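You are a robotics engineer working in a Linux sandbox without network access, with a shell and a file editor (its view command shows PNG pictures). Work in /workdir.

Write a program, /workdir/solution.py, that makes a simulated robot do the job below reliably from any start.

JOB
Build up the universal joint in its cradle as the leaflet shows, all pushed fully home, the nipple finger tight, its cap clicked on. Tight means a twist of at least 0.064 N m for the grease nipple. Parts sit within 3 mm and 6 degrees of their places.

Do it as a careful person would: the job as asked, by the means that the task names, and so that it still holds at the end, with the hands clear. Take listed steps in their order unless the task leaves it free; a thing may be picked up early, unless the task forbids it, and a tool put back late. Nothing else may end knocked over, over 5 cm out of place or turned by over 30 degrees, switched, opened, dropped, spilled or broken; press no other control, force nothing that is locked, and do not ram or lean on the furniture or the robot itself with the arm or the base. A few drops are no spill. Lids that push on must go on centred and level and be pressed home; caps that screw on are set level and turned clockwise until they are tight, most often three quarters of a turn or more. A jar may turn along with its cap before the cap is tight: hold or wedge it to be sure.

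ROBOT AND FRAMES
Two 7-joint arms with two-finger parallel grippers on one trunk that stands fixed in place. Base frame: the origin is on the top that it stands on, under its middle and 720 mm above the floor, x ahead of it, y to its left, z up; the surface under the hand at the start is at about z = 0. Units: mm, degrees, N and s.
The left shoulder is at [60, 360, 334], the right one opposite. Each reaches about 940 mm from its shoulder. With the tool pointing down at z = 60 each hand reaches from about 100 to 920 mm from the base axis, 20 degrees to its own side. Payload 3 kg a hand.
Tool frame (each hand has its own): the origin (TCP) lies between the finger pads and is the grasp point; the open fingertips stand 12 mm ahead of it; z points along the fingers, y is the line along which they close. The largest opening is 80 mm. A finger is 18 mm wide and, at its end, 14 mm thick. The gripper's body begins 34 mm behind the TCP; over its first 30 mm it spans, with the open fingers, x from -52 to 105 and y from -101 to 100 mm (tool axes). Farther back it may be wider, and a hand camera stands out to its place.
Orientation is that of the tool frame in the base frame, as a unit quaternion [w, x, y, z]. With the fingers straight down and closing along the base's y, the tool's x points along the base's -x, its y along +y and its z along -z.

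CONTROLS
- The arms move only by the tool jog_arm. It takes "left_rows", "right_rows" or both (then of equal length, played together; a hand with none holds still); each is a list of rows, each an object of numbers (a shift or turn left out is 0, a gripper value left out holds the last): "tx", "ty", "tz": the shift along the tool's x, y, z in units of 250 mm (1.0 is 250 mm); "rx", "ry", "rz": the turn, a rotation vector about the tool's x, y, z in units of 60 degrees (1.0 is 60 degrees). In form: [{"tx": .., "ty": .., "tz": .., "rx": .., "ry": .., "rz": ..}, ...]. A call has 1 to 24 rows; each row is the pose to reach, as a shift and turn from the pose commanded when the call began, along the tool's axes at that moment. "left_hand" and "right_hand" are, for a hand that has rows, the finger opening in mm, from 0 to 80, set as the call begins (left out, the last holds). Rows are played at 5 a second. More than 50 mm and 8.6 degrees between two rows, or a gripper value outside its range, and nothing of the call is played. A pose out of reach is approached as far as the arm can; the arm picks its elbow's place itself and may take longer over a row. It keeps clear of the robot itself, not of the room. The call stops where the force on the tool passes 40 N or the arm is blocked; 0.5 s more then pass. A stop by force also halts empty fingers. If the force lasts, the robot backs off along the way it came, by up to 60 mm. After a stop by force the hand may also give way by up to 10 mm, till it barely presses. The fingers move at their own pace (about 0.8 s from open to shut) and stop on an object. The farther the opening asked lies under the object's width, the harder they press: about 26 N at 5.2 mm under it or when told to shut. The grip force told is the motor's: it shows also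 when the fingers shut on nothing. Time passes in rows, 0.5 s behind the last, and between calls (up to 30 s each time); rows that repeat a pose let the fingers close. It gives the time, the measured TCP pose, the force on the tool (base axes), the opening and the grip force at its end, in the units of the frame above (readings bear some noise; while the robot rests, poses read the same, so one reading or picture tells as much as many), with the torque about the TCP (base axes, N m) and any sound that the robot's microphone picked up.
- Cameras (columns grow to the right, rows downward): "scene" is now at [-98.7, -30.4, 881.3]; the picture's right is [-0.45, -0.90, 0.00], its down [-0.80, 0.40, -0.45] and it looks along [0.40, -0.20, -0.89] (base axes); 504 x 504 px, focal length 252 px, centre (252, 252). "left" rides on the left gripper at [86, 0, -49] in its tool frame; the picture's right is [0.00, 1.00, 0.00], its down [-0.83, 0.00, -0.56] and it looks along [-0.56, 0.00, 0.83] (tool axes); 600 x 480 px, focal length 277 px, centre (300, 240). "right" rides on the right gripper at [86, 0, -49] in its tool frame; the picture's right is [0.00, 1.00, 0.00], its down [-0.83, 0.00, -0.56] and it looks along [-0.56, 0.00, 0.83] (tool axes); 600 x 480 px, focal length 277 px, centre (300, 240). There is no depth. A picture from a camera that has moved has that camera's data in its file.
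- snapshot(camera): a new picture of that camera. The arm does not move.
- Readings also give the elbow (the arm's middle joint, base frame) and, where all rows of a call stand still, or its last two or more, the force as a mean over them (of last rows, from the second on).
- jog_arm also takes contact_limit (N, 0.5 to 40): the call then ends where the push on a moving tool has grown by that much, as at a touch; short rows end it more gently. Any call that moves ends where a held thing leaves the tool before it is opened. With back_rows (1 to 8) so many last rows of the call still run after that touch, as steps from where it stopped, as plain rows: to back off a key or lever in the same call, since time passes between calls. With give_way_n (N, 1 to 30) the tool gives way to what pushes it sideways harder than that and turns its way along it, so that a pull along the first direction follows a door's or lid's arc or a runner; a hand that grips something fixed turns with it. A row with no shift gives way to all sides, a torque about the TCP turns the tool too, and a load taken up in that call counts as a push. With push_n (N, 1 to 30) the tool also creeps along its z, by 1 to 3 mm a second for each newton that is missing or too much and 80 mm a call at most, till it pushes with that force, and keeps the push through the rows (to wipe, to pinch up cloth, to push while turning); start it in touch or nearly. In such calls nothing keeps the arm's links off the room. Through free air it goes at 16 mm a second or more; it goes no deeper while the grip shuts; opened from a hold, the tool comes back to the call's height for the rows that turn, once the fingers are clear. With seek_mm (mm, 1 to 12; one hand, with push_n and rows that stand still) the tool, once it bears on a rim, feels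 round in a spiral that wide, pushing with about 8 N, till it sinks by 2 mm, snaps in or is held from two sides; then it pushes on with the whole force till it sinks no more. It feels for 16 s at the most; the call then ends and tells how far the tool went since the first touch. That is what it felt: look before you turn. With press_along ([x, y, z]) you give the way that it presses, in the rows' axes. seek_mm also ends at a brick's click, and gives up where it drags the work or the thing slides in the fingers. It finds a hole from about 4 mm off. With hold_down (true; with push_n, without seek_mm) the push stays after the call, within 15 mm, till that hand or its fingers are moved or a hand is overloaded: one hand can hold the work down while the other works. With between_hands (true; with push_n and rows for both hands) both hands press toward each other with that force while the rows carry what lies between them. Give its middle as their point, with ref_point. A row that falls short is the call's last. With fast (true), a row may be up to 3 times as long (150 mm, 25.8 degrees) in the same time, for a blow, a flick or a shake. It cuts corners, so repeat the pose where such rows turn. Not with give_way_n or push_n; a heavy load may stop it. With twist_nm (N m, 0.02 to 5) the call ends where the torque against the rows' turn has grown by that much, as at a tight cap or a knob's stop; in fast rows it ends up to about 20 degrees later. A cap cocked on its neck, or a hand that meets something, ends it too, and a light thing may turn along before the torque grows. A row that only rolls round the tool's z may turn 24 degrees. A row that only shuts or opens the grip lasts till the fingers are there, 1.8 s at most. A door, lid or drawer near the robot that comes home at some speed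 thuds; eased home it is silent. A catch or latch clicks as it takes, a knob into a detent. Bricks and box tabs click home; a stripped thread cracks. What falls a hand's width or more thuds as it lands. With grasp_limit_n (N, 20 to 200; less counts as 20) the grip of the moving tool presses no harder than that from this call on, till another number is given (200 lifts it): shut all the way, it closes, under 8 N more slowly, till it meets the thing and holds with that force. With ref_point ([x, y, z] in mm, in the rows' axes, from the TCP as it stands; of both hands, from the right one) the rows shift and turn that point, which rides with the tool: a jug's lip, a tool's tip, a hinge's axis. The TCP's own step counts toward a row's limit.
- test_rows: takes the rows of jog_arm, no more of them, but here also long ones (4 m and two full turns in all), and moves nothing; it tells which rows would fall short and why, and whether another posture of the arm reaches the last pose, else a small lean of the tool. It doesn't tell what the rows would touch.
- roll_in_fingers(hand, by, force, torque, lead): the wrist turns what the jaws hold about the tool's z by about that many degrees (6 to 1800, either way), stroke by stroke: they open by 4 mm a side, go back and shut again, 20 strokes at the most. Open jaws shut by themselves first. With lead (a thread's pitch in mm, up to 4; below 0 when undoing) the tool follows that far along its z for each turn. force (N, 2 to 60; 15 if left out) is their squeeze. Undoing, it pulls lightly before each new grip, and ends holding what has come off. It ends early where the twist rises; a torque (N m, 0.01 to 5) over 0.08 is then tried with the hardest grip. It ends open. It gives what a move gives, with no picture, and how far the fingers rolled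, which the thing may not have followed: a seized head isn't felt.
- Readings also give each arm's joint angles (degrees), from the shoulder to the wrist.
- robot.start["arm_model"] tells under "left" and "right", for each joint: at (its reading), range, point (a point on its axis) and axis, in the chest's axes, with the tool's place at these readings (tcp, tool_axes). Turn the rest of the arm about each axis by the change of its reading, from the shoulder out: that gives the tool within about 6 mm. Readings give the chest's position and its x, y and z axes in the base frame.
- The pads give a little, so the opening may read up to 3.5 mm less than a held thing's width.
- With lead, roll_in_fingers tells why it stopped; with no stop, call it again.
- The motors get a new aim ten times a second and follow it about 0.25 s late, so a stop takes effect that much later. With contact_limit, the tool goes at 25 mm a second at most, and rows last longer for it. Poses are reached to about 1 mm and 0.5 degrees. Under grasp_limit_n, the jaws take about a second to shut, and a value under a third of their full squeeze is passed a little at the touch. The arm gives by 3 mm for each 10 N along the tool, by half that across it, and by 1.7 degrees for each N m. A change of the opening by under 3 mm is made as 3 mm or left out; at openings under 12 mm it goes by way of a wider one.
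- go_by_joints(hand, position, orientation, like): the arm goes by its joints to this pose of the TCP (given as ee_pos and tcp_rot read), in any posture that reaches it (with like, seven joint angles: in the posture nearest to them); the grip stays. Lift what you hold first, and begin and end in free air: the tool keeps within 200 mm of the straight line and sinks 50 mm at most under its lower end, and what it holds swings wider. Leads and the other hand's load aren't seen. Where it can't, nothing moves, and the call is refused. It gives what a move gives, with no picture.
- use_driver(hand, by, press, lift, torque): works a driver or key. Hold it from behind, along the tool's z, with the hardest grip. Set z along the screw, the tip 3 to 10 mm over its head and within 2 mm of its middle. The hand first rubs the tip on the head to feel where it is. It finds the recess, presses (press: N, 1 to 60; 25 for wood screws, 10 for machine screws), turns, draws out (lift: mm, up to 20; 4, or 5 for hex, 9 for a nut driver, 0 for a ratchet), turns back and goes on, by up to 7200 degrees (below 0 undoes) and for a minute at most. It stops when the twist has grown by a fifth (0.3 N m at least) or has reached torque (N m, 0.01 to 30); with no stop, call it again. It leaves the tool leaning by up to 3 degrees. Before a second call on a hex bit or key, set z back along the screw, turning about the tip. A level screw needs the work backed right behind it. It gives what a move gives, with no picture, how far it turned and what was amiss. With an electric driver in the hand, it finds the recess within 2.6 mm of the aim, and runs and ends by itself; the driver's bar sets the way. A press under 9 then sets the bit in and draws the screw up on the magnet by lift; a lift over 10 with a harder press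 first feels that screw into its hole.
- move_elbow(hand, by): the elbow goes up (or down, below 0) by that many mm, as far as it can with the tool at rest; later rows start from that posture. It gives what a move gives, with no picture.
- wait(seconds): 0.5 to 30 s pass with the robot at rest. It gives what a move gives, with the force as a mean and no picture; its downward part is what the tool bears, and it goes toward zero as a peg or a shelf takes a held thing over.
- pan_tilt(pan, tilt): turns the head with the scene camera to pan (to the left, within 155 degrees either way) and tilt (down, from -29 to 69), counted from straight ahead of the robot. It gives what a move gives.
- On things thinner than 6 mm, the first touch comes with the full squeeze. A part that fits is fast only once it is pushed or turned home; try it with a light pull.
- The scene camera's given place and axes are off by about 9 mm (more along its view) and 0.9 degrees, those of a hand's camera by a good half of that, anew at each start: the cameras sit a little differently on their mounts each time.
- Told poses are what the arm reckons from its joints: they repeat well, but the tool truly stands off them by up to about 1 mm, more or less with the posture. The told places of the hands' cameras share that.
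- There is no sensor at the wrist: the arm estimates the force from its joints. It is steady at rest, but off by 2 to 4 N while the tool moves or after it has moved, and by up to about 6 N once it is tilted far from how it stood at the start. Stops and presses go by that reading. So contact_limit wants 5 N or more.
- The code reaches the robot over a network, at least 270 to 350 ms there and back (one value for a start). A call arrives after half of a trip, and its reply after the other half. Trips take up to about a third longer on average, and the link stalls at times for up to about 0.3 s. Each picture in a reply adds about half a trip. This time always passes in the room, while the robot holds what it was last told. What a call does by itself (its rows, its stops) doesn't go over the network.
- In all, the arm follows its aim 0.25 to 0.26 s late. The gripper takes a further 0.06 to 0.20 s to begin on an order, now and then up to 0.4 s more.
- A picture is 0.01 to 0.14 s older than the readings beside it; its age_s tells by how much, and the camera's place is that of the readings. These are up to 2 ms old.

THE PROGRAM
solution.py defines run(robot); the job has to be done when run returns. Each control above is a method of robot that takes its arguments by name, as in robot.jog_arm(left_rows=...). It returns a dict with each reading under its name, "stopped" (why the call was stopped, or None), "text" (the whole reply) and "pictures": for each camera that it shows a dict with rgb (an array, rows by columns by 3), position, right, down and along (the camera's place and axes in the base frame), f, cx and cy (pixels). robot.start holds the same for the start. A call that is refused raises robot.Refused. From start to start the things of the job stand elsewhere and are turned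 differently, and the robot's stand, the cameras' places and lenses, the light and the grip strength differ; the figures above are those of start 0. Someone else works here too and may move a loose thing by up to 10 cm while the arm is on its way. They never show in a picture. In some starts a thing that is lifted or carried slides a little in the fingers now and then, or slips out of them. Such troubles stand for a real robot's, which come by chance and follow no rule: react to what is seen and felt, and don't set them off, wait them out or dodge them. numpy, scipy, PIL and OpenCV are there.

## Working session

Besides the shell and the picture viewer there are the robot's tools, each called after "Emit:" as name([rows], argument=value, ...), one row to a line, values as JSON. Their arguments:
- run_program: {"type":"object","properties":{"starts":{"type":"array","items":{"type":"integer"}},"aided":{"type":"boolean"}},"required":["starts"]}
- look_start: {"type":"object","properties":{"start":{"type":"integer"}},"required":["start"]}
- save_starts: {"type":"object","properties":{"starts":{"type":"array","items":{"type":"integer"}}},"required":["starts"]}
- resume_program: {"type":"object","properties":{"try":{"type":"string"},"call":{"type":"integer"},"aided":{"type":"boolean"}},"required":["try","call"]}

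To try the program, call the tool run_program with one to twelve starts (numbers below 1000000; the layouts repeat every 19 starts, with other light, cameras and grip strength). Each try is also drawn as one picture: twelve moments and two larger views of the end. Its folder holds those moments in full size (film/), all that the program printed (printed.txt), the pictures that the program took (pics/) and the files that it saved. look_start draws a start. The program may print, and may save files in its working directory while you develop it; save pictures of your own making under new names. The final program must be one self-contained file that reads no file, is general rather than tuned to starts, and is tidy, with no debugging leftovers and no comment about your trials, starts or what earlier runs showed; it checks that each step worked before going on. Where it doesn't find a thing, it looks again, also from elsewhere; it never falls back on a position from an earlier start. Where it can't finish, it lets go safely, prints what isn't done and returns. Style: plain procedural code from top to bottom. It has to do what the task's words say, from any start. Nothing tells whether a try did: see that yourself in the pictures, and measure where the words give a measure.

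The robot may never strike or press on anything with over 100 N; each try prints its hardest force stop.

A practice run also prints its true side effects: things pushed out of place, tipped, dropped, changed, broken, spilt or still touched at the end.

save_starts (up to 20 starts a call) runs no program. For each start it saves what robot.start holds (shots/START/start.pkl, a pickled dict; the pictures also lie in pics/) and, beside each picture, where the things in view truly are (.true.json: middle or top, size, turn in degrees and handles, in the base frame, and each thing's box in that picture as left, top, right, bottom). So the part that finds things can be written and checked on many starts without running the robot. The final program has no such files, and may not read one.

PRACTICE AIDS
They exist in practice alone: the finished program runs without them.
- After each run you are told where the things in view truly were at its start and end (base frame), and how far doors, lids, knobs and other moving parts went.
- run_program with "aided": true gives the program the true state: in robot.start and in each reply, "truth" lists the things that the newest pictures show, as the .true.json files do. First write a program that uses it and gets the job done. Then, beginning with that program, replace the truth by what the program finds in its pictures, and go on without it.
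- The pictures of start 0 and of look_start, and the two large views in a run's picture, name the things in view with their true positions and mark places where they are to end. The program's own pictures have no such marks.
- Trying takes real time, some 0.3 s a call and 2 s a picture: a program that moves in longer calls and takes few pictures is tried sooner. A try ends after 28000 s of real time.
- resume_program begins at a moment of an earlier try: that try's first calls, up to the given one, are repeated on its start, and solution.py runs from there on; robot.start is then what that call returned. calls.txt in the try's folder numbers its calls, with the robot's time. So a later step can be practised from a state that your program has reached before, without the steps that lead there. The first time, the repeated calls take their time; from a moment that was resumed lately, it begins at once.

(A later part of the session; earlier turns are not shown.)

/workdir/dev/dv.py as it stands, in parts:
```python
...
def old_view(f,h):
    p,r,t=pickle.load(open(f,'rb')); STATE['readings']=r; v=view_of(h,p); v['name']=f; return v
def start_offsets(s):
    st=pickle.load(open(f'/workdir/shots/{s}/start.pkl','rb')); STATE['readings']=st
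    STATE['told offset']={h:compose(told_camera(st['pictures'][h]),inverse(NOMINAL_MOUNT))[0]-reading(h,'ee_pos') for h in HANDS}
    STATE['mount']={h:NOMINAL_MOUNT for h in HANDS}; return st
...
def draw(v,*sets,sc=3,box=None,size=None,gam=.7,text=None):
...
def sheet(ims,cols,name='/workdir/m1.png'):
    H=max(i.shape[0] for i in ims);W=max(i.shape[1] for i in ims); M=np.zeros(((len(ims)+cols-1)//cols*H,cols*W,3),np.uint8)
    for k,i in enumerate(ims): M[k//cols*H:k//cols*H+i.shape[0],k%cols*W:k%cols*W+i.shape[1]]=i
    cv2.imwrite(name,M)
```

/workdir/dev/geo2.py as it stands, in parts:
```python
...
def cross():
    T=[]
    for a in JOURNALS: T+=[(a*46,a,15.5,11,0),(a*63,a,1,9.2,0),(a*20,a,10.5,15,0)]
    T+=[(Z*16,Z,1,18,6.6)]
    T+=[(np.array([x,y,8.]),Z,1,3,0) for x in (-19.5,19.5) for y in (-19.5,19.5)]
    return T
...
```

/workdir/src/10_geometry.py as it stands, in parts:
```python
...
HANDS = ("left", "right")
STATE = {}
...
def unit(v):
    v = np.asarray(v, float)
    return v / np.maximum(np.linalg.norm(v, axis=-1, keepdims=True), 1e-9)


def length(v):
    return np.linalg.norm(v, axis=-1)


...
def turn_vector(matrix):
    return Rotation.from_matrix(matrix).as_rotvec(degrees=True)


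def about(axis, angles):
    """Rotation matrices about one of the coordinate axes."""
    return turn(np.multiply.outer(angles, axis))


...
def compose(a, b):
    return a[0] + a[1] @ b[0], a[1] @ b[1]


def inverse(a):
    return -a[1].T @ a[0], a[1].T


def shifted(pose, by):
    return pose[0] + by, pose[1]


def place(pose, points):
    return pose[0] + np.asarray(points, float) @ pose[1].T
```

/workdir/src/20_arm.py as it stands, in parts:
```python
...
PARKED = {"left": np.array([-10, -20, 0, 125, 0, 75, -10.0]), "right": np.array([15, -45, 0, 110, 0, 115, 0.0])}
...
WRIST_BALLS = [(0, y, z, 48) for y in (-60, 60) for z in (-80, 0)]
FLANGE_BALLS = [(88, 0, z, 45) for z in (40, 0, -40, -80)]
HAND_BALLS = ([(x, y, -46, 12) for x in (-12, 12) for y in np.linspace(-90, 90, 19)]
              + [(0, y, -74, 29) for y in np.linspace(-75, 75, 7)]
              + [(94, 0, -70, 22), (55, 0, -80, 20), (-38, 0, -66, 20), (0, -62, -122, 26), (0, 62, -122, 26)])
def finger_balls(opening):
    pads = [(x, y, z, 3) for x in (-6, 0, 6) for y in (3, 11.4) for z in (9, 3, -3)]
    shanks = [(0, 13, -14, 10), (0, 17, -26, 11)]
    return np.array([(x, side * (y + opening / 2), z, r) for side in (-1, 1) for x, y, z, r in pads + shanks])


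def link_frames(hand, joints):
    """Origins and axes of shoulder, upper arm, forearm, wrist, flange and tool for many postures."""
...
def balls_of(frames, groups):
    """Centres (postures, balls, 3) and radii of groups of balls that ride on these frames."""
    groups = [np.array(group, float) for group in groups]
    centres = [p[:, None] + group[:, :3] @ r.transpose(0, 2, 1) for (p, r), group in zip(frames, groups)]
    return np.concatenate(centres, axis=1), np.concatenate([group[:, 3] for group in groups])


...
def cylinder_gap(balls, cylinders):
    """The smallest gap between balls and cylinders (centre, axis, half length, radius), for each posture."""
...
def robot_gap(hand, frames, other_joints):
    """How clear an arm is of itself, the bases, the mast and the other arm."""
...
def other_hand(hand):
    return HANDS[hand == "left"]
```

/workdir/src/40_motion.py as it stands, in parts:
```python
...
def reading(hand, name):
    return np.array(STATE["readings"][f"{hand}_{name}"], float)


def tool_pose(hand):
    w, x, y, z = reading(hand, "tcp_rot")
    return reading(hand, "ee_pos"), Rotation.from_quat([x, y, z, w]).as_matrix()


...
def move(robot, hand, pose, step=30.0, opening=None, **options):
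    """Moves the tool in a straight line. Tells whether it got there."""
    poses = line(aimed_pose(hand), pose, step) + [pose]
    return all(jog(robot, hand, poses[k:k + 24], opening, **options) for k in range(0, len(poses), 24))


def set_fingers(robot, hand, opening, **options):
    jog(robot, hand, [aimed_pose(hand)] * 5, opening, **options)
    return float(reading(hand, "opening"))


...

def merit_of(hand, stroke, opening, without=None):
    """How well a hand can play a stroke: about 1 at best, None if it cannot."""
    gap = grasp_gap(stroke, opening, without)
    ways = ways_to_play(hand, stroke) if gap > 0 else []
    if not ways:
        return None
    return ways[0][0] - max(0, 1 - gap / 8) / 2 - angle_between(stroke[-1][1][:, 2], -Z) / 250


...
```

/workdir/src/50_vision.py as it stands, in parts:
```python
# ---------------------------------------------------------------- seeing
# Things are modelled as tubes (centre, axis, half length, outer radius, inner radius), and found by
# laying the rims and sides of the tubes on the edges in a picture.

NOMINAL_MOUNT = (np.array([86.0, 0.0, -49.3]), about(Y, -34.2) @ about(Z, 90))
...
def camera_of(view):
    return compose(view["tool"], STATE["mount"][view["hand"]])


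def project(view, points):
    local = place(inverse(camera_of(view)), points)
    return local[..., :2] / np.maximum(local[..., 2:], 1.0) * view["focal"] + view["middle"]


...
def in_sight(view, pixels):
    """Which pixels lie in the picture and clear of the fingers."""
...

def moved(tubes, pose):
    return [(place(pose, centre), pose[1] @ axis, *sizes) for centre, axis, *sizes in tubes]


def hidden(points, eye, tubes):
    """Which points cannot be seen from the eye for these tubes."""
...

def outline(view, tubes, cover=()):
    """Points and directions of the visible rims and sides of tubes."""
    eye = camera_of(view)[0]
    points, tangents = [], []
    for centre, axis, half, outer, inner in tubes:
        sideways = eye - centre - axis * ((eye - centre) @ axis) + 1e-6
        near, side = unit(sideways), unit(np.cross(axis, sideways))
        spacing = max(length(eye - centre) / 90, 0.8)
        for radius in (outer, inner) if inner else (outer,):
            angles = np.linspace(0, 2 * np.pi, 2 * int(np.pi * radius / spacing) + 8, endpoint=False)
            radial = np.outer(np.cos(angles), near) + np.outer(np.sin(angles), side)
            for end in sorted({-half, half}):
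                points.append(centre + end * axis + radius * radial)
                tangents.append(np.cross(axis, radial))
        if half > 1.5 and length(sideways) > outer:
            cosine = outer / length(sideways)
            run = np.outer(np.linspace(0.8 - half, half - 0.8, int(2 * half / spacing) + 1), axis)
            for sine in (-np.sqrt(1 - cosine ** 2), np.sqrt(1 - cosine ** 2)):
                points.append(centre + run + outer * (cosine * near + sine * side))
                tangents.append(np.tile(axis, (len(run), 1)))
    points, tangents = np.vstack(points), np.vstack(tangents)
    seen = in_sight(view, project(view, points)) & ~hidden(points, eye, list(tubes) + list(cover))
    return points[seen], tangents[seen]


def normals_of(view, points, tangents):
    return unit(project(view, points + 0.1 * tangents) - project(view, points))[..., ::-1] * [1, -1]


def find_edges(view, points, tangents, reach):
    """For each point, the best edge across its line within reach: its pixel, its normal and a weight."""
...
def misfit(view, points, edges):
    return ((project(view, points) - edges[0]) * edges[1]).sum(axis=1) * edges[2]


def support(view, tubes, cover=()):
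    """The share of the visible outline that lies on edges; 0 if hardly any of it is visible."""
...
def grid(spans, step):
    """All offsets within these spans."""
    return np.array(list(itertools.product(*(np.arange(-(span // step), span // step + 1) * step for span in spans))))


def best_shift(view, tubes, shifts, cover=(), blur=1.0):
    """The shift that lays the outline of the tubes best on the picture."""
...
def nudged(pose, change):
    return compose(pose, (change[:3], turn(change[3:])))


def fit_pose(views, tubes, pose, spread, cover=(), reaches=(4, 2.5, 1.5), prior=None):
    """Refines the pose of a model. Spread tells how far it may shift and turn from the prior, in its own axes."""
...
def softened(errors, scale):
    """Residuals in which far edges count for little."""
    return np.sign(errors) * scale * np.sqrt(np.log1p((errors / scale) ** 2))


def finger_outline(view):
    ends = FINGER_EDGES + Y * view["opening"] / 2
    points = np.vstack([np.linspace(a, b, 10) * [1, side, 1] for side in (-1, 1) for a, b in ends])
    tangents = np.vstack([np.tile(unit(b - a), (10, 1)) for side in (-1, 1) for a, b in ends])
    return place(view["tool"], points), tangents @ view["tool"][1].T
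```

View /workdir/m1.png

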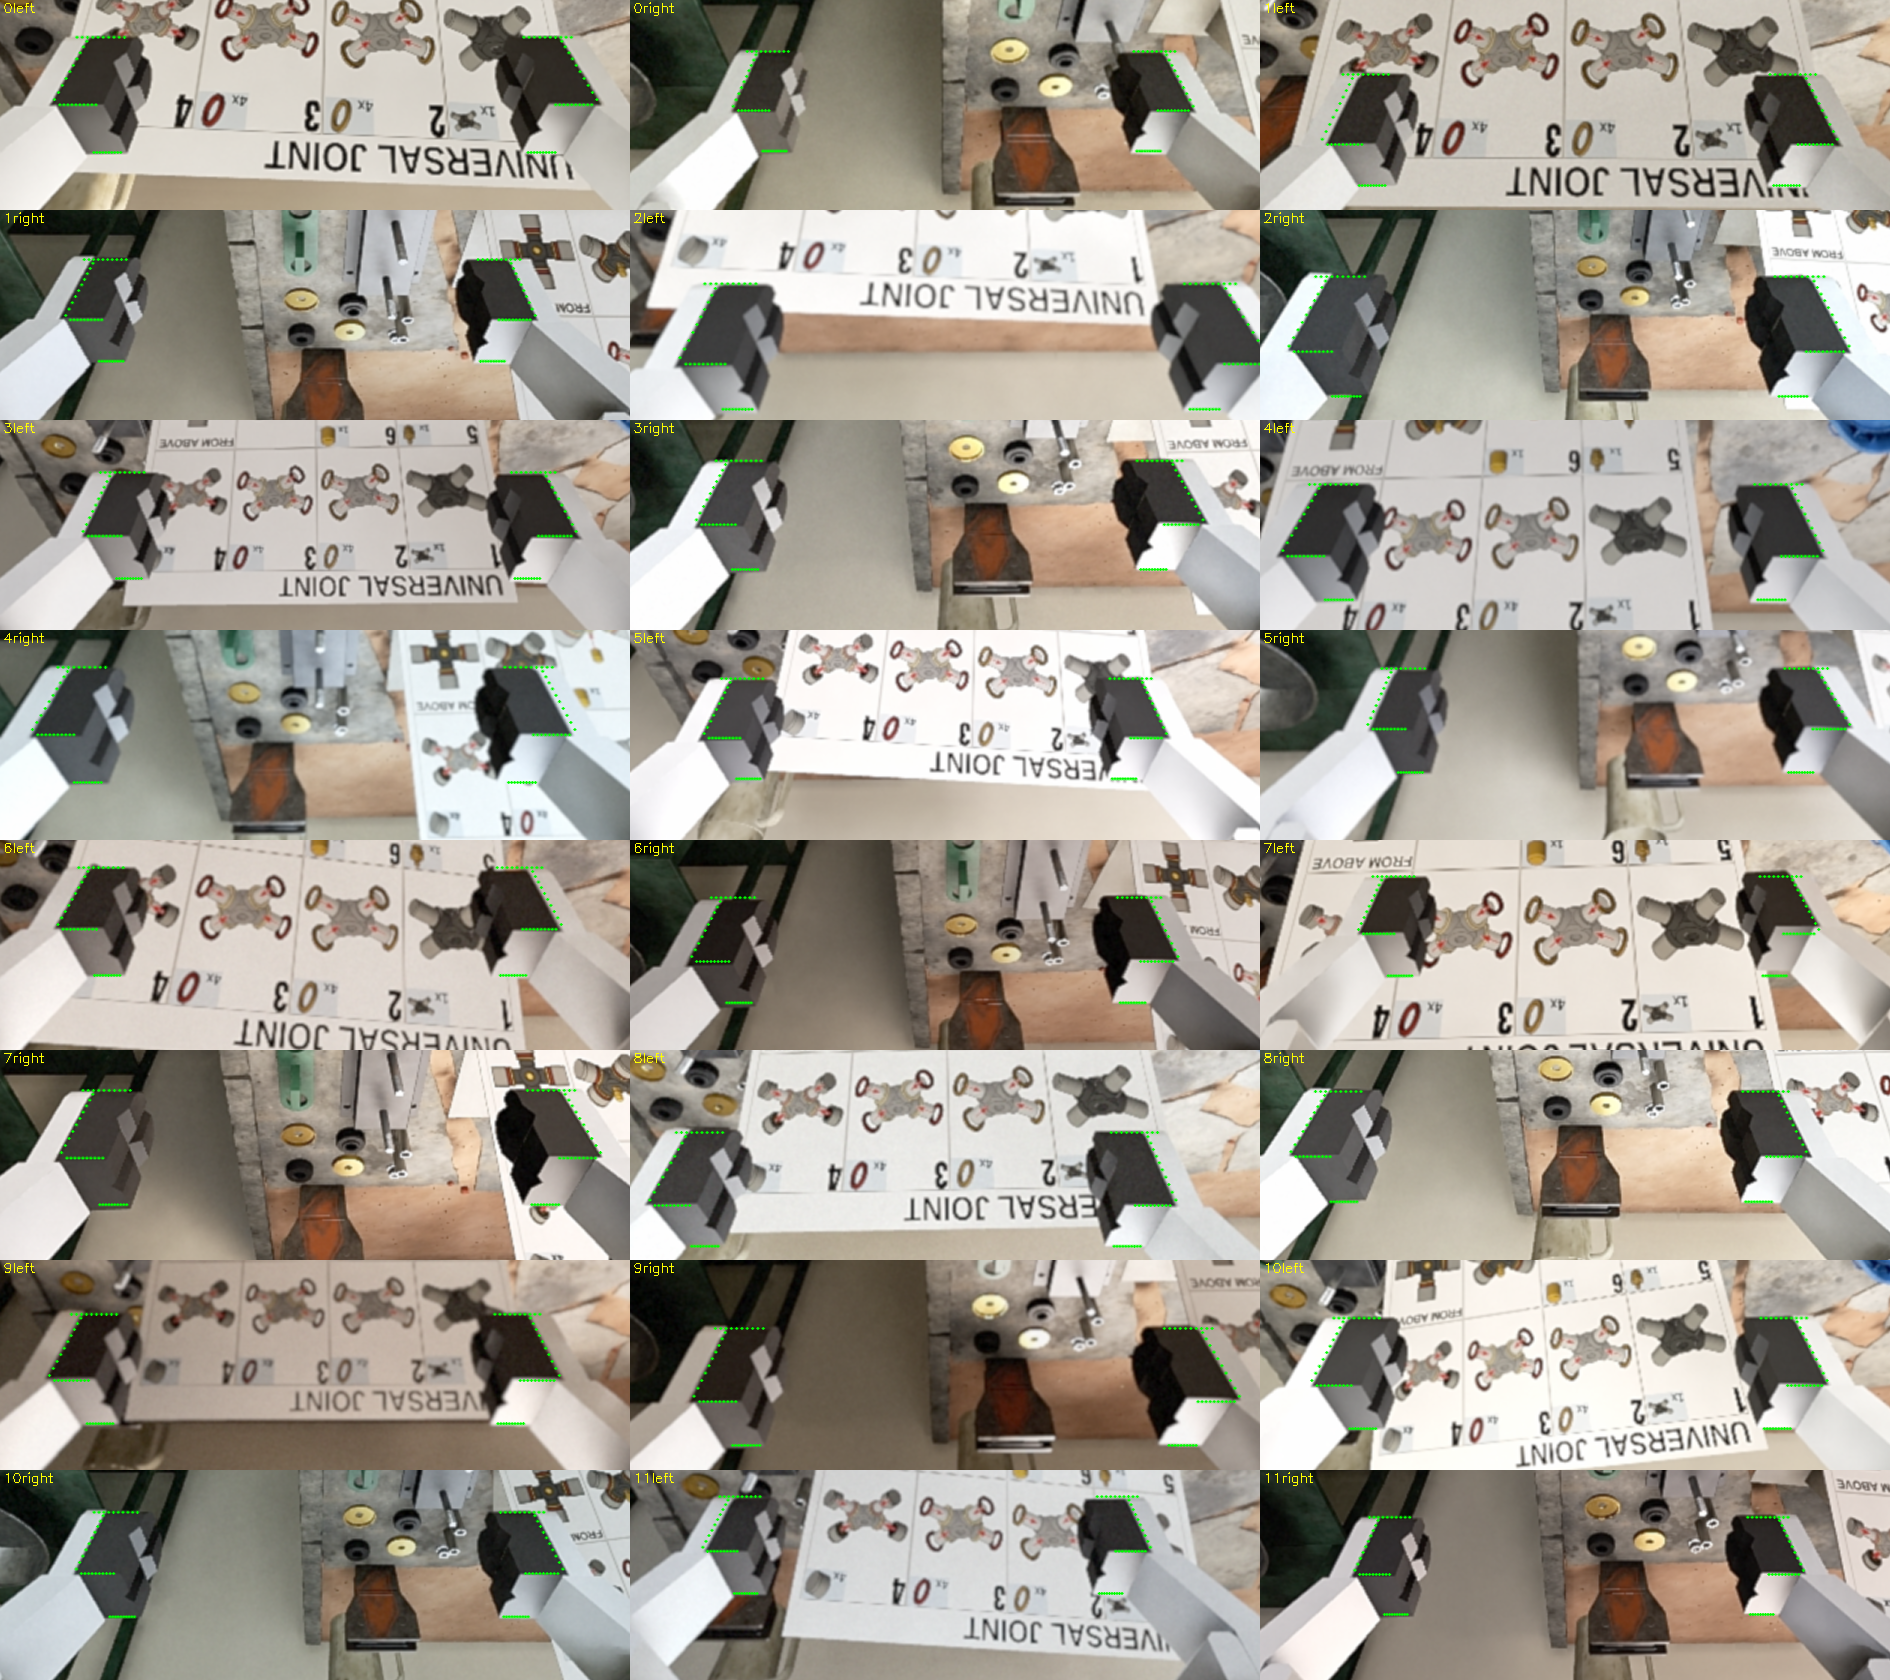

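```bash
cd /workdir; cat > src/30_room.py <<'E'

# ---------------------------------------------------------------- the kit

# The kit's frame lies in the middle of the cross: z up, x the way that the closed ends of the cups face.
BOARD_TOP = -79.0
BOARD_THICKNESS = 15.0
BOARD_CORNERS = np.array([[-120.0, -264.0], [160.0, 256.0]])
JOURNALS = np.array([-X, -Y, Y, X])
JOURNAL_END = 64.0
CROSS_TOP = 17.0
PINS = [((x, y, -5), Z, 13, 3) for x in (-19.5, 19.5) for y in (-19.5, 19.5)]
CROSS_CYLINDERS = ([((0, 0, -76), Z, 3, 42), ((0, 0, -45), Z, 28, 28), ((0, 0, 0), Z, CROSS_TOP, 22)] + PINS
                   + [((0, 0, 0), axis, half, radius) for axis in (X, Y) for half, radius in ((64, 11), (31, 15))])

# For each kind of part: its radius, half its length, and how far from the middle of the cross it sits when home.
RADIUS = {"dust ring": 18.0, "seal": 17.5, "cup": 19.0, "nipple": 8.5, "cap": 7.0}
HALF = {"dust ring": 2.5, "seal": 3.0, "cup": 13.5, "nipple": 13.0, "cap": 7.0}
HOME = {"dust ring": 33.5, "seal": 39.0, "cup": 55.5, "nipple": 23.0, "cap": 33.0}
HOLDERS = {"dust ring": [(x, 149.0, -61.0) for x in (99.0, 41.0, -17.0, -75.0)],
           "seal": [(x, 229.0, -61.5) for x in (99.0, 41.0, -17.0, -75.0)],
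           "cup": [(x, y, -60.0) for x in (20.0, -65.0) for y in (-229.0, -149.0)],
           "nipple": [(105.0, -150.0, -61.0)]}

# A part is a dict: its kind, what it is "on" (the kit, the cross, a hand, or None if that is not known) and its
# pose there. A part's z is its axis, which points away from the cross once it is fitted.


def upright(axis):
    """Axes with z along a direction and x as far up as can be."""
    side = unit(np.cross(axis, Z)) if abs(axis[2]) < 0.99 else unit(np.cross(axis, X))
    return np.column_stack([np.cross(side, axis), side, axis])


def parts_in_holders():
    return [{"kind": kind, "on": "kit", "pose": (np.array(centre), upright(Z if kind == "nipple" else X))}
            for kind in HOLDERS for centre in HOLDERS[kind]]


def frame_of(name):
    return tool_pose(name) if name in HANDS else STATE[name]


def pose_of(part):
    return compose(frame_of(part["on"]), part["pose"])


def note_pose(part, on, pose):
    part.update(on=on, pose=compose(inverse(frame_of(on)), pose))


def parts_on(*names):
    return [part for part in STATE["parts"] if part["on"] in names]


def others(parts, without):
    return [part for part in parts if not any(part is gone for gone in without)]


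def obstacles(without=()):
    """The cross, the holders and the parts, as cylinders."""
    slots = [((x, y, BOARD_TOP + 1), Y, 20, 9) for x, y, _ in HOLDERS["dust ring"] + HOLDERS["seal"]]
    stands = [((x, y, BOARD_TOP + 6), Z, 7, 14) for x, y, _ in HOLDERS["nipple"]]
    things = moved(CROSS_CYLINDERS, STATE["cross"]) + moved(slots + stands, STATE["kit"])
    for part in others(parts_on("kit", "cross"), without):
        things += moved([((0, 0, 0), Z, HALF[part["kind"]], RADIUS[part["kind"]])], pose_of(part))
    return things


def off_board(points):
    """How far points lie beside the board."""
    flat = place(inverse(STATE["kit"]), points)[..., :2]
    return length(flat - np.clip(flat, *BOARD_CORNERS))


def ground_gap(balls, clutter):
    """The gap to the board and to whatever may stand round it, the higher the farther off."""
    height = STATE["kit"][0][2] + BOARD_TOP + np.clip(1.3 * (off_board(balls[0]) - 25), 0, clutter)
    return (balls[0][..., 2] - balls[1] - height).min(axis=1)


def grasp_gap(poses, opening, without=()):
    """How clear the hand is of the kit in these poses; below zero it would touch."""
    frame = [tuple(np.array(column) for column in zip(*poses))]
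    body, fingers = balls_of(frame, [HAND_BALLS]), balls_of(frame, [finger_balls(opening)])
    things = obstacles(without)
    if cylinder_gap(fingers, things).min() < 0:
        return -1.0
    return min(cylinder_gap(body, things).min(), ground_gap(body, 15).min()) - 3


def travel_slack(hand, joints):
    """For many postures, how much more room there is than travelling needs: to the kit, and to the robot."""
    frames = link_frames(hand, joints)
    load = [(*part["pose"][0], 22) for part in parts_on(hand)]
    tool = np.vstack([HAND_BALLS, finger_balls(reading(hand, "opening"))[::2]] + load)
    balls = balls_of(frames[3:], [WRIST_BALLS, FLANGE_BALLS, tool])
    reach = 800 - length(frames[-1][0][:, :2] - STATE["kit"][0][:2] * 0.5)
    room = np.min([cylinder_gap(balls, obstacles()), ground_gap(balls, 265), reach], axis=0)
    return np.c_[room - 30, robot_gap(hand, frames, reading(other_hand(hand), "joint angles")) - 40]

E
python3 - <<'E'
s=open('/workdir/src/50_vision.py').read()
s=s.replace('''def moved(tubes, pose):
    return [(place(pose, centre), pose[1] @ axis, *sizes) for centre, axis, *sizes in tubes]


''','')
open('/workdir/src/50_vision.py','w').write(s)
s=open('/workdir/src/10_geometry.py').read()
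s=s.rstrip('\n')+'''


def moved(cylinders, pose):
    return [(place(pose, centre), pose[1] @ axis, *sizes) for centre, axis, *sizes in cylinders]


def spun(pose, angle):
    """A pose turned about its own z."""
    return pose[0], pose[1] @ about(Z, angle)

'''
open('/workdir/src/10_geometry.py','w').write(s)
s=open('/workdir/src/40_motion.py').read()
s=s.replace("def merit_of(hand, stroke, opening, without=None):","def merit_of(hand, stroke, opening, without=()):")
s=s.replace('''def set_fingers(''','''def settle(robot, hand, pose):
    """Moves the tool until it reads as standing at a pose. Tells whether it got there."""
    for _ in range(4):
        if not move(robot, hand, pose):
            return False
        here = tool_pose(hand)
        if length(here[0] - pose[0]) < 0.4 and length(turn_vector(here[1] @ pose[1].T)) < 0.6:
            break
        STATE["aim"][hand] = None
    STATE["aim"][hand] = pose
    return True


def set_fingers(''')
open('/workdir/src/40_motion.py','w').write(s)
E
cat > dev/fake.py <<'E'
def fake_state(dx=0,dy=0,start=None):
    kit=(np.array([280.+dx,-186.2+dy,94.2]),np.eye(3))
    STATE.update(shoulder={'left':np.array([60,360,334.]),'right':np.array([60,-360,334.])},aim={},kit=kit,cross=kit,parts=parts_in_holders())
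    STATE['readings']=start or {'left_joint angles':PARKED['left'],'right_joint angles':PARKED['right'],'left_opening':20,'right_opening':20}
E
cat > src/55_models.py <<'E'

# ---------------------------------------------------------------- what things look like

def rim(z, outer, inner=0):
    return Z * z, Z, 0, outer, inner


def tube(low, high, outer, inner=0):
    return Z * (low + high) / 2, Z, (high - low) / 2, outer, inner


JOURNAL_TUBES = [tube(9.5, 30.5, 15), tube(30.5, 61.5, 11), rim(JOURNAL_END, 9.2)]
CROSS_TUBES = ([rim(CROSS_TOP, 18, 6.6)]
               + [piece for axis in JOURNALS for piece in moved(JOURNAL_TUBES, (np.zeros(3), upright(axis)))])
CROSS_BODY = [tube(-15, 15, 19), tube(-12, 12, 21), tube(-7, 7, 23.5)] + [(*pin, 0) for pin in PINS]
CRADLE_TUBES = [tube(BOARD_TOP, BOARD_TOP + 6, 42)]
PART_TUBES = {"dust ring": [tube(-2.5, 2.5, 18, 11.3)],
              "seal": [tube(-3, 3, 17.5, 11.3)],
              "cup": [tube(-12.7, 12.7, 19), rim(-13.5, 18.2, 14.3), rim(13.5, 18.2), rim(9, 19)],
              "nipple": [tube(-13, -5, 6), tube(-5, 2, 8.1), tube(8, 12, 3.6)],
              "cap": [tube(-7, 6, 7), rim(7, 6)]}
E
cat > dev/t_models.py <<'E'
exec(open('/workdir/dev/dv.py').read())
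fake_state(); start_offsets(0)
c,_=pickle.load(open('dev/cal_left0.pkl','rb')); STATE['mount']['left']=nudged(NOMINAL_MOUNT,c); print(c)
STATE['mount']['right']=shifted(NOMINAL_MOUNT,[8,-4,-5.])
V=[old_view(f,'right') for f in glob.glob('runs/002_start0/[tcnr]*.pkl')+glob.glob('runs/011_start0/cup_[ah]*.pkl')]
def fit_mount(hand,views,cross_views,kit):
    change=np.r_[compose(inverse(NOMINAL_MOUNT),STATE['mount'][hand])[0],np.zeros(9)]
    spread=np.array([6,6,6,.5,.5,.5,9,9,5,.1,.1,5])
    def apply(c):
        STATE['mount'][hand]=nudged(NOMINAL_MOUNT,c[:6]); return nudged(kit,c[6:])
    for reach,cv in ((5,[]),(3,[]),(5,cross_views),(3,cross_views),(2,cross_views),(1.5,cross_views)):
        pose=apply(change); F=[];C=[]
        for v in views:
            P,T=finger_outline(v); F.append((v,P,find_edges(v,P,T,reach)))
        for v in cv:
            v.pop('clear',None)
            P,T=outline(v,moved(CROSS_TUBES,pose),moved(CROSS_BODY,pose)); C.append((v,place(inverse(pose),P),find_edges(v,P,T,reach)))
        def res(c):
            pose=apply(c)
            e=np.concatenate([misfit(v,P,E) for v,P,E in F]+[misfit(v,place(pose,P),E) for v,P,E in C])
            return np.r_[softened(e,reach/4),c/spread]
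        change=least_squares(res,change,max_nfev=8).x; print(change)
    return apply(change)
print(fit_mount('right',V,[v for v in V if '002' in v['name'] and 'ring' not in v['name']],STATE['kit']))
pickle.dump(STATE['mount'],open('dev/mount0.pkl','wb'))
E
python3 dev/t_models.py
```

```text
[-1.84  4.73  5.33  0.35 -0.02  0.04]
[-4.21 -2.68 -9.11  0.85  0.09 -0.03  0.    0.    0.    0.    0.    0.  ]
[-4.19 -2.54 -9.2   0.93  0.09 -0.02  0.    0.    0.    0.    0.    0.  ]
[-4.46 -3.55 -8.7   0.32  0.19 -0.1  -0.03  0.57 -0.31  0.17  0.05  0.02]
[-4.5  -3.61 -8.7   0.29  0.21 -0.1  -0.09  0.66 -0.26  0.13 -0.01  0.01]
[-4.56 -3.59 -8.74  0.3   0.24 -0.11 -0.13  0.7  -0.23  0.1  -0.02  0.02]
[-4.56 -3.58 -8.76  0.3   0.24 -0.1  -0.13  0.72 -0.2   0.07 -0.02 -0.  ]
(array([ 279.87, -185.48,   94.  ]), array([[ 1.,  0., -0.],
       [-0.,  1., -0.],
       [ 0.,  0.,  1.]]))
```

```bash
cd /workdir; cat > dev/t_models2.py <<'E'
exec(open('/workdir/dev/dv.py').read())
fake_state(); start_offsets(0); STATE['mount']=pickle.load(open('dev/mount0.pkl','rb'))
ims=[]
def test(f,h,kind,pose=None,inhand=None,spread=(2,2,2,3,3,.01)):
    v=old_view('runs/'+f+'.pkl',h); t=pickle.load(open('runs/'+f+'.pkl','rb'))[2]
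    if inhand is not None: pose=compose(v['tool'],inhand)
    T=PART_TUBES[kind]
    sh=best_shift(v,moved(T,pose),grid((4,4,0),1.) if inhand is None else grid((3,0,3),.7)@v['tool'][1].T)
    p=fit_pose([v],T,shifted(pose,sh),np.array(spread,float))
    print(f,p[0],p[0]-pose[0],p[1][:,2],round(support(v,moved(T,p)),2), compose(inverse(v['tool']),p)[0] if inhand is not None else '')
    ims.append(draw(v,outline(v,moved(T,p))[0],size=470))
test('011_start0/cup_above','right','cup',(np.array([300,-415,34.]),upright(X)))
test('011_start0/cup_at','right','cup',(np.array([300,-415,34.]),upright(X)))
v=old_view('runs/011_start0/cup_at.pkl','right'); g=compose(inverse(v['tool']),(np.array([300,-415,34.]),upright(X)))
test('011_start0/cup_high','right','cup',inhand=g)
test('012_start0/nip_above','left','nipple',(np.array([385,-336,33.]),upright(Z)))
test('012_start0/nip_at','left','nipple',(np.array([385,-336,33.]),upright(Z)))
test('012_start0/nip_high','left','nipple',inhand=(np.array([0,0,8.5]),upright(-Z)))
test('013_start0/cap_above','right','cap',(np.array([422,-434,22.]),upright(Z)))
v=old_view('runs/013_start0/cap_at.pkl','right'); g=compose(inverse(v['tool']),(np.array([422,-434,22.]),upright(Z)))
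test('013_start0/cap_high','right','cap',inhand=g)
test('004_start0/ring_above','left','dust ring',(np.array([205,-37,33.]),upright(X)))
test('004_start0/seal_above','left','seal',(np.array([205,43,32.7]),upright(X)))
test('006_start0/high','left','seal',inhand=(np.array([0,0,23.7]),upright(Y)))
test('006_start0/pre','left','seal',inhand=(np.array([0,0,23.7]),upright(Y)))
sheet(ims,4)
E
python3 dev/t_models2.py
```

```text
011_start0/cup_above [ 298.98 -414.56   34.39] [-1.02  0.44  0.39] [ 1.    0.   -0.01] 0.78 
011_start0/cup_at [ 299.36 -414.74   33.89] [-0.64  0.26 -0.11] [ 1.  0. -0.] 0.77 
011_start0/cup_high [ 195.93 -186.42  129.48] [0.31 0.47 0.18] [-1.   -0.01  0.01] 0.92 [-0.14 -0.01  4.03]
012_start0/nip_above [ 385.74 -339.29   31.55] [ 0.74 -3.29 -1.45] [-0.01  0.01  1.  ] 0.66 
012_start0/nip_at [ 385.63 -339.09   32.53] [ 0.63 -3.09 -0.47] [ 0.01 -0.05  1.  ] 0.37 
012_start0/nip_high [ 280.49 -184.18  164.37] [0.09 1.74 0.15] [-0.01  0.02  1.  ] 0.65 [1.74 0.1  8.35]
013_start0/cap_above [ 422.2  -433.68   21.37] [ 0.2   0.32 -0.63] [-0.    0.01  1.  ] 0.73 
013_start0/cap_high [ 281.26 -184.13  173.77] [ 0.89  0.85 -3.62] [0.02 0.03 1.  ] 0.84 [-3.41  0.32 11.35]
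004_start0/ring_above [206.97 -37.59  32.09] [ 1.97 -0.59 -0.91] [1.   0.03 0.01] 0.64 
004_start0/seal_above [206.68  42.2   32.35] [ 1.68 -0.8  -0.35] [1.   0.   0.01] 0.58 
006_start0/high [ 207.1  -187.64  129.56] [-0.06 -0.95 -0.24] [ 1.   -0.03  0.02] 0.95 [-0.95 -0.06 23.94]
006_start0/pre [ 207.19 -187.2    92.07] [-0.01 -1.14 -1.59] [ 1.   -0.02  0.01] 0.93 [-1.14 -0.02 25.29]
```

View /workdir/m1.png

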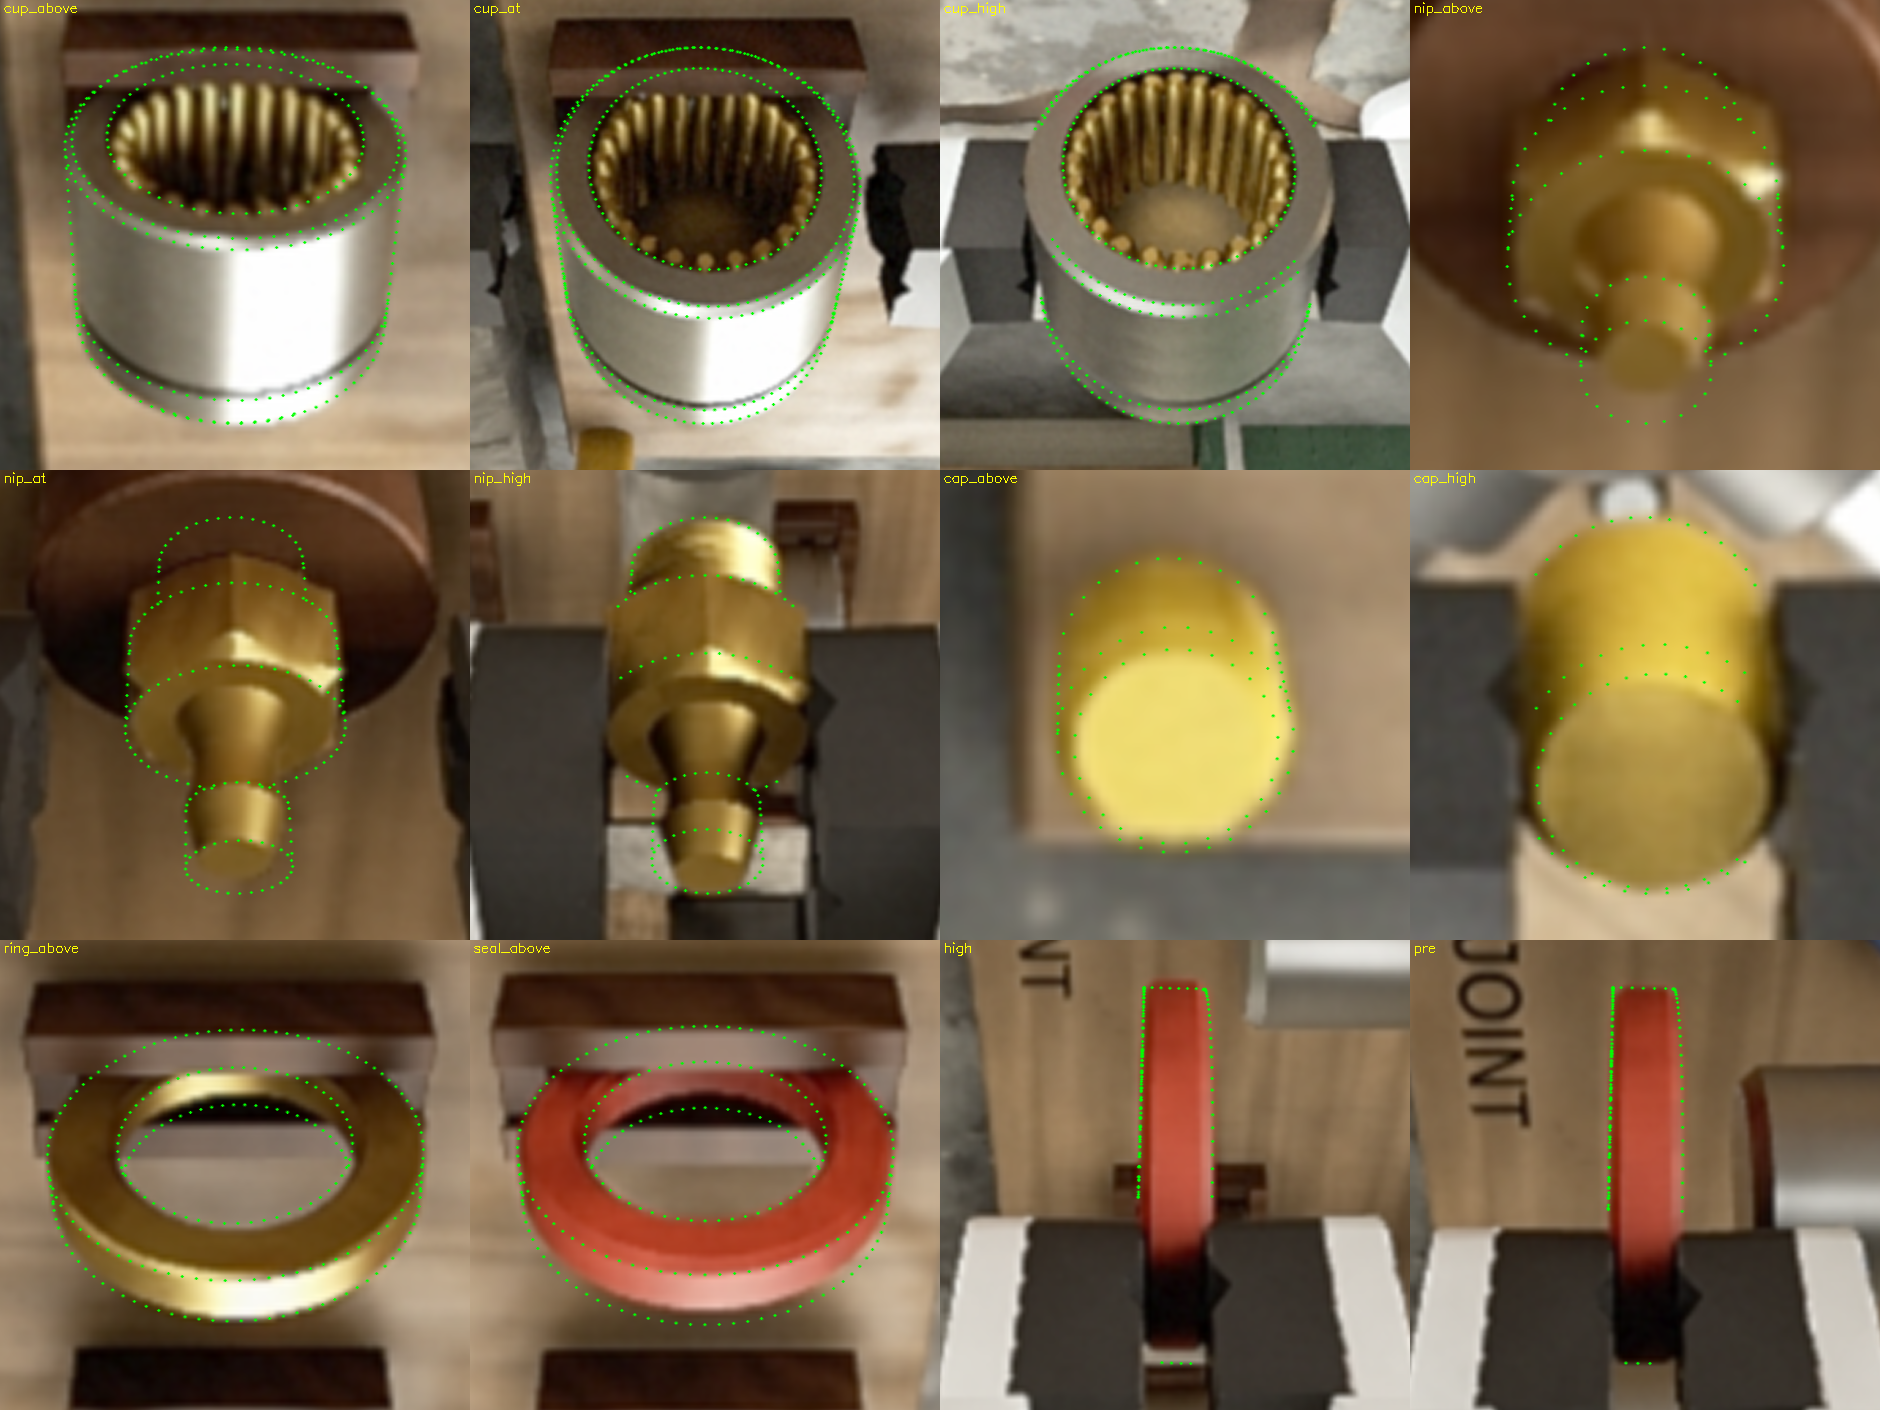

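```bash
cd /workdir; python3 - <<'E'
s=open('/workdir/src/50_vision.py').read()
a=s.index('def outline('); b=s.index('def normals_of')
s=s[:a]+'''def outline(view, tubes, cover=()):
    """Points and directions of what can be seen of the rims and of the sides of the tubes."""
    eye = camera_of(view)[0]
    points, tangents = [np.zeros((0, 3))], [np.zeros((0, 3))]
    for centre, axis, half, radius, _ in tubes:
        sideways = eye - centre - axis * ((eye - centre) @ axis) + 1e-6
        near, side = unit(sideways), unit(np.cross(axis, sideways))
        spacing = max(length(eye - centre) / 90, 0.8)
        if half == 0:
            angles = np.linspace(0, 2 * np.pi, 2 * int(np.pi * radius / spacing) + 8, endpoint=False)
            radial = np.outer(np.cos(angles), near) + np.outer(np.sin(angles), side)
            points.append(centre + radius * radial)
            tangents.append(np.cross(axis, radial))
        elif length(sideways) > radius:
            cosine = radius / length(sideways)
            run = np.outer(np.linspace(0.8 - half, half - 0.8, int(2 * half / spacing) + 2), axis)
            for sine in (-np.sqrt(1 - cosine ** 2), np.sqrt(1 - cosine ** 2)):
                points.append(centre + run + radius * (cosine * near + sine * side))
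                tangents.append(np.tile(axis, (len(run), 1)))
    points, tangents = np.vstack(points), np.vstack(tangents)
    seen = in_sight(view, project(view, points)) & ~hidden(points, eye, list(tubes) + list(cover))
    return points[seen], tangents[seen]


'''+s[b:]
s=s.replace('''# Things are modelled as tubes (centre, axis, half length, outer radius, inner radius), and found by
# laying the rims and sides of the tubes on the edges in a picture.''','''# Things are modelled as tubes (centre, axis, half length, outer radius, inner radius), a tube of no length
# being a rim. They are found by laying the rims and the sides of the tubes on the edges in a picture.''')
open('/workdir/src/50_vision.py','w').write(s)
E
cat > src/55_models.py <<'E'

# ---------------------------------------------------------------- what things look like

def rims(*pairs):
    return [(Z * z, Z, 0, radius, 0) for z, radius in pairs]


def tube(low, high, outer, inner=0):
    return [(Z * (low + high) / 2, Z, (high - low) / 2, outer, inner)]


def ring(half, outer, inner):
    return tube(-half, half, outer, inner) + rims(*itertools.product((-half, half), (outer, inner)))


JOURNAL_TUBES = tube(9.5, 30.5, 15) + tube(30.5, 61.5, 11) + rims((30.5, 15), (30.5, 11), (61.5, 11), (64, 9.2))
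CROSS_TUBES = (rims((CROSS_TOP, 18), (CROSS_TOP, 6.6))
               + [piece for axis in JOURNALS for piece in moved(JOURNAL_TUBES, (np.zeros(3), upright(axis)))])
CROSS_BODY = tube(-15, 15, 19) + tube(-12, 12, 21) + tube(-7, 7, 23.5) + [(*pin, 0) for pin in PINS]
CRADLE_TUBES = rims((BOARD_TOP + 6, 42))
PART_TUBES = {"dust ring": ring(2.5, 18, 11.3),
              "seal": ring(3, 17.5, 11.3),
              "cup": tube(-12.7, 12.7, 19) + rims((-13.5, 18.2), (-13.5, 14.3), (-12.7, 19), (9, 19), (13.5, 18.2)),
              "nipple": (tube(-13, -5, 5.8) + tube(-5, 2, 7.3) + tube(2, 13, 2.4)
                         + rims((-13, 5.8), (2, 7.3), (2, 4.2), (9.5, 3.3), (13, 2.4))),
              "cap": tube(-7, 4, 7) + tube(4, 7, 6) + rims((-7, 7), (7, 6))}
E
cat > dev/t_models3.py <<'E'
exec(open('/workdir/dev/dv.py').read())
fake_state(); start_offsets(0); STATE['mount']=pickle.load(open('dev/mount0.pkl','rb'))
ims=[]
def test(f,h,kind,pose=None,inhand=None):
    v=old_view('runs/'+f+'.pkl',h)
    if inhand is not None: pose=compose(v['tool'],inhand)
    T=PART_TUBES[kind]
    ims.append(draw(v,outline(v,moved(T,pose))[0],size=470))
N=(np.array([385.4,-336.2,33.]),upright(Z))
test('012_start0/nip_above','left','nipple',N)
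test('012_start0/nip_at','left','nipple',N)
v=old_view('runs/012_start0/nip_at.pkl','left'); g=compose(inverse(v['tool']),N); print(g)
test('012_start0/nip_high','left','nipple',inhand=g)
test('012_start0/nip_pre','left','nipple',inhand=g)
N2=(np.array([280.4,-186.2,117.]),upright(Z))
test('012_start0/nip_after','left','nipple',N2)
test('013_start0/cap_high','right','nipple',shifted(N2,[-.5,.7,0]))
C=(np.array([422,-433.5,22.]),upright(Z))
test('013_start0/cap_above','right','cap',C)
test('013_start0/cap_at','right','cap',C)
v=old_view('runs/013_start0/cap_grip.pkl','right'); g=compose(inverse(v['tool']),C);print(g)
test('013_start0/cap_grip','right','cap',inhand=g)
test('013_start0/cap_high','right','cap',inhand=g)
test('013_start0/cap_after','right','cap',shifted(N2,[-.5,.7,10]))
test('007_start0/nip_at','right','nipple',N)
sheet(ims,4)
E
python3 dev/t_models3.py
```

```text
(array([ 1.34, -0.86,  9.09]), array([[-0.,  1., -0.],
       [ 1.,  0., -0.],
       [-0., -0., -1.]]))
(array([-0.41,  0.51,  8.69]), array([[-0.91,  0.01,  0.42],
       [ 0.01,  1.  , -0.  ],
       [-0.42,  0.  , -0.91]]))
```

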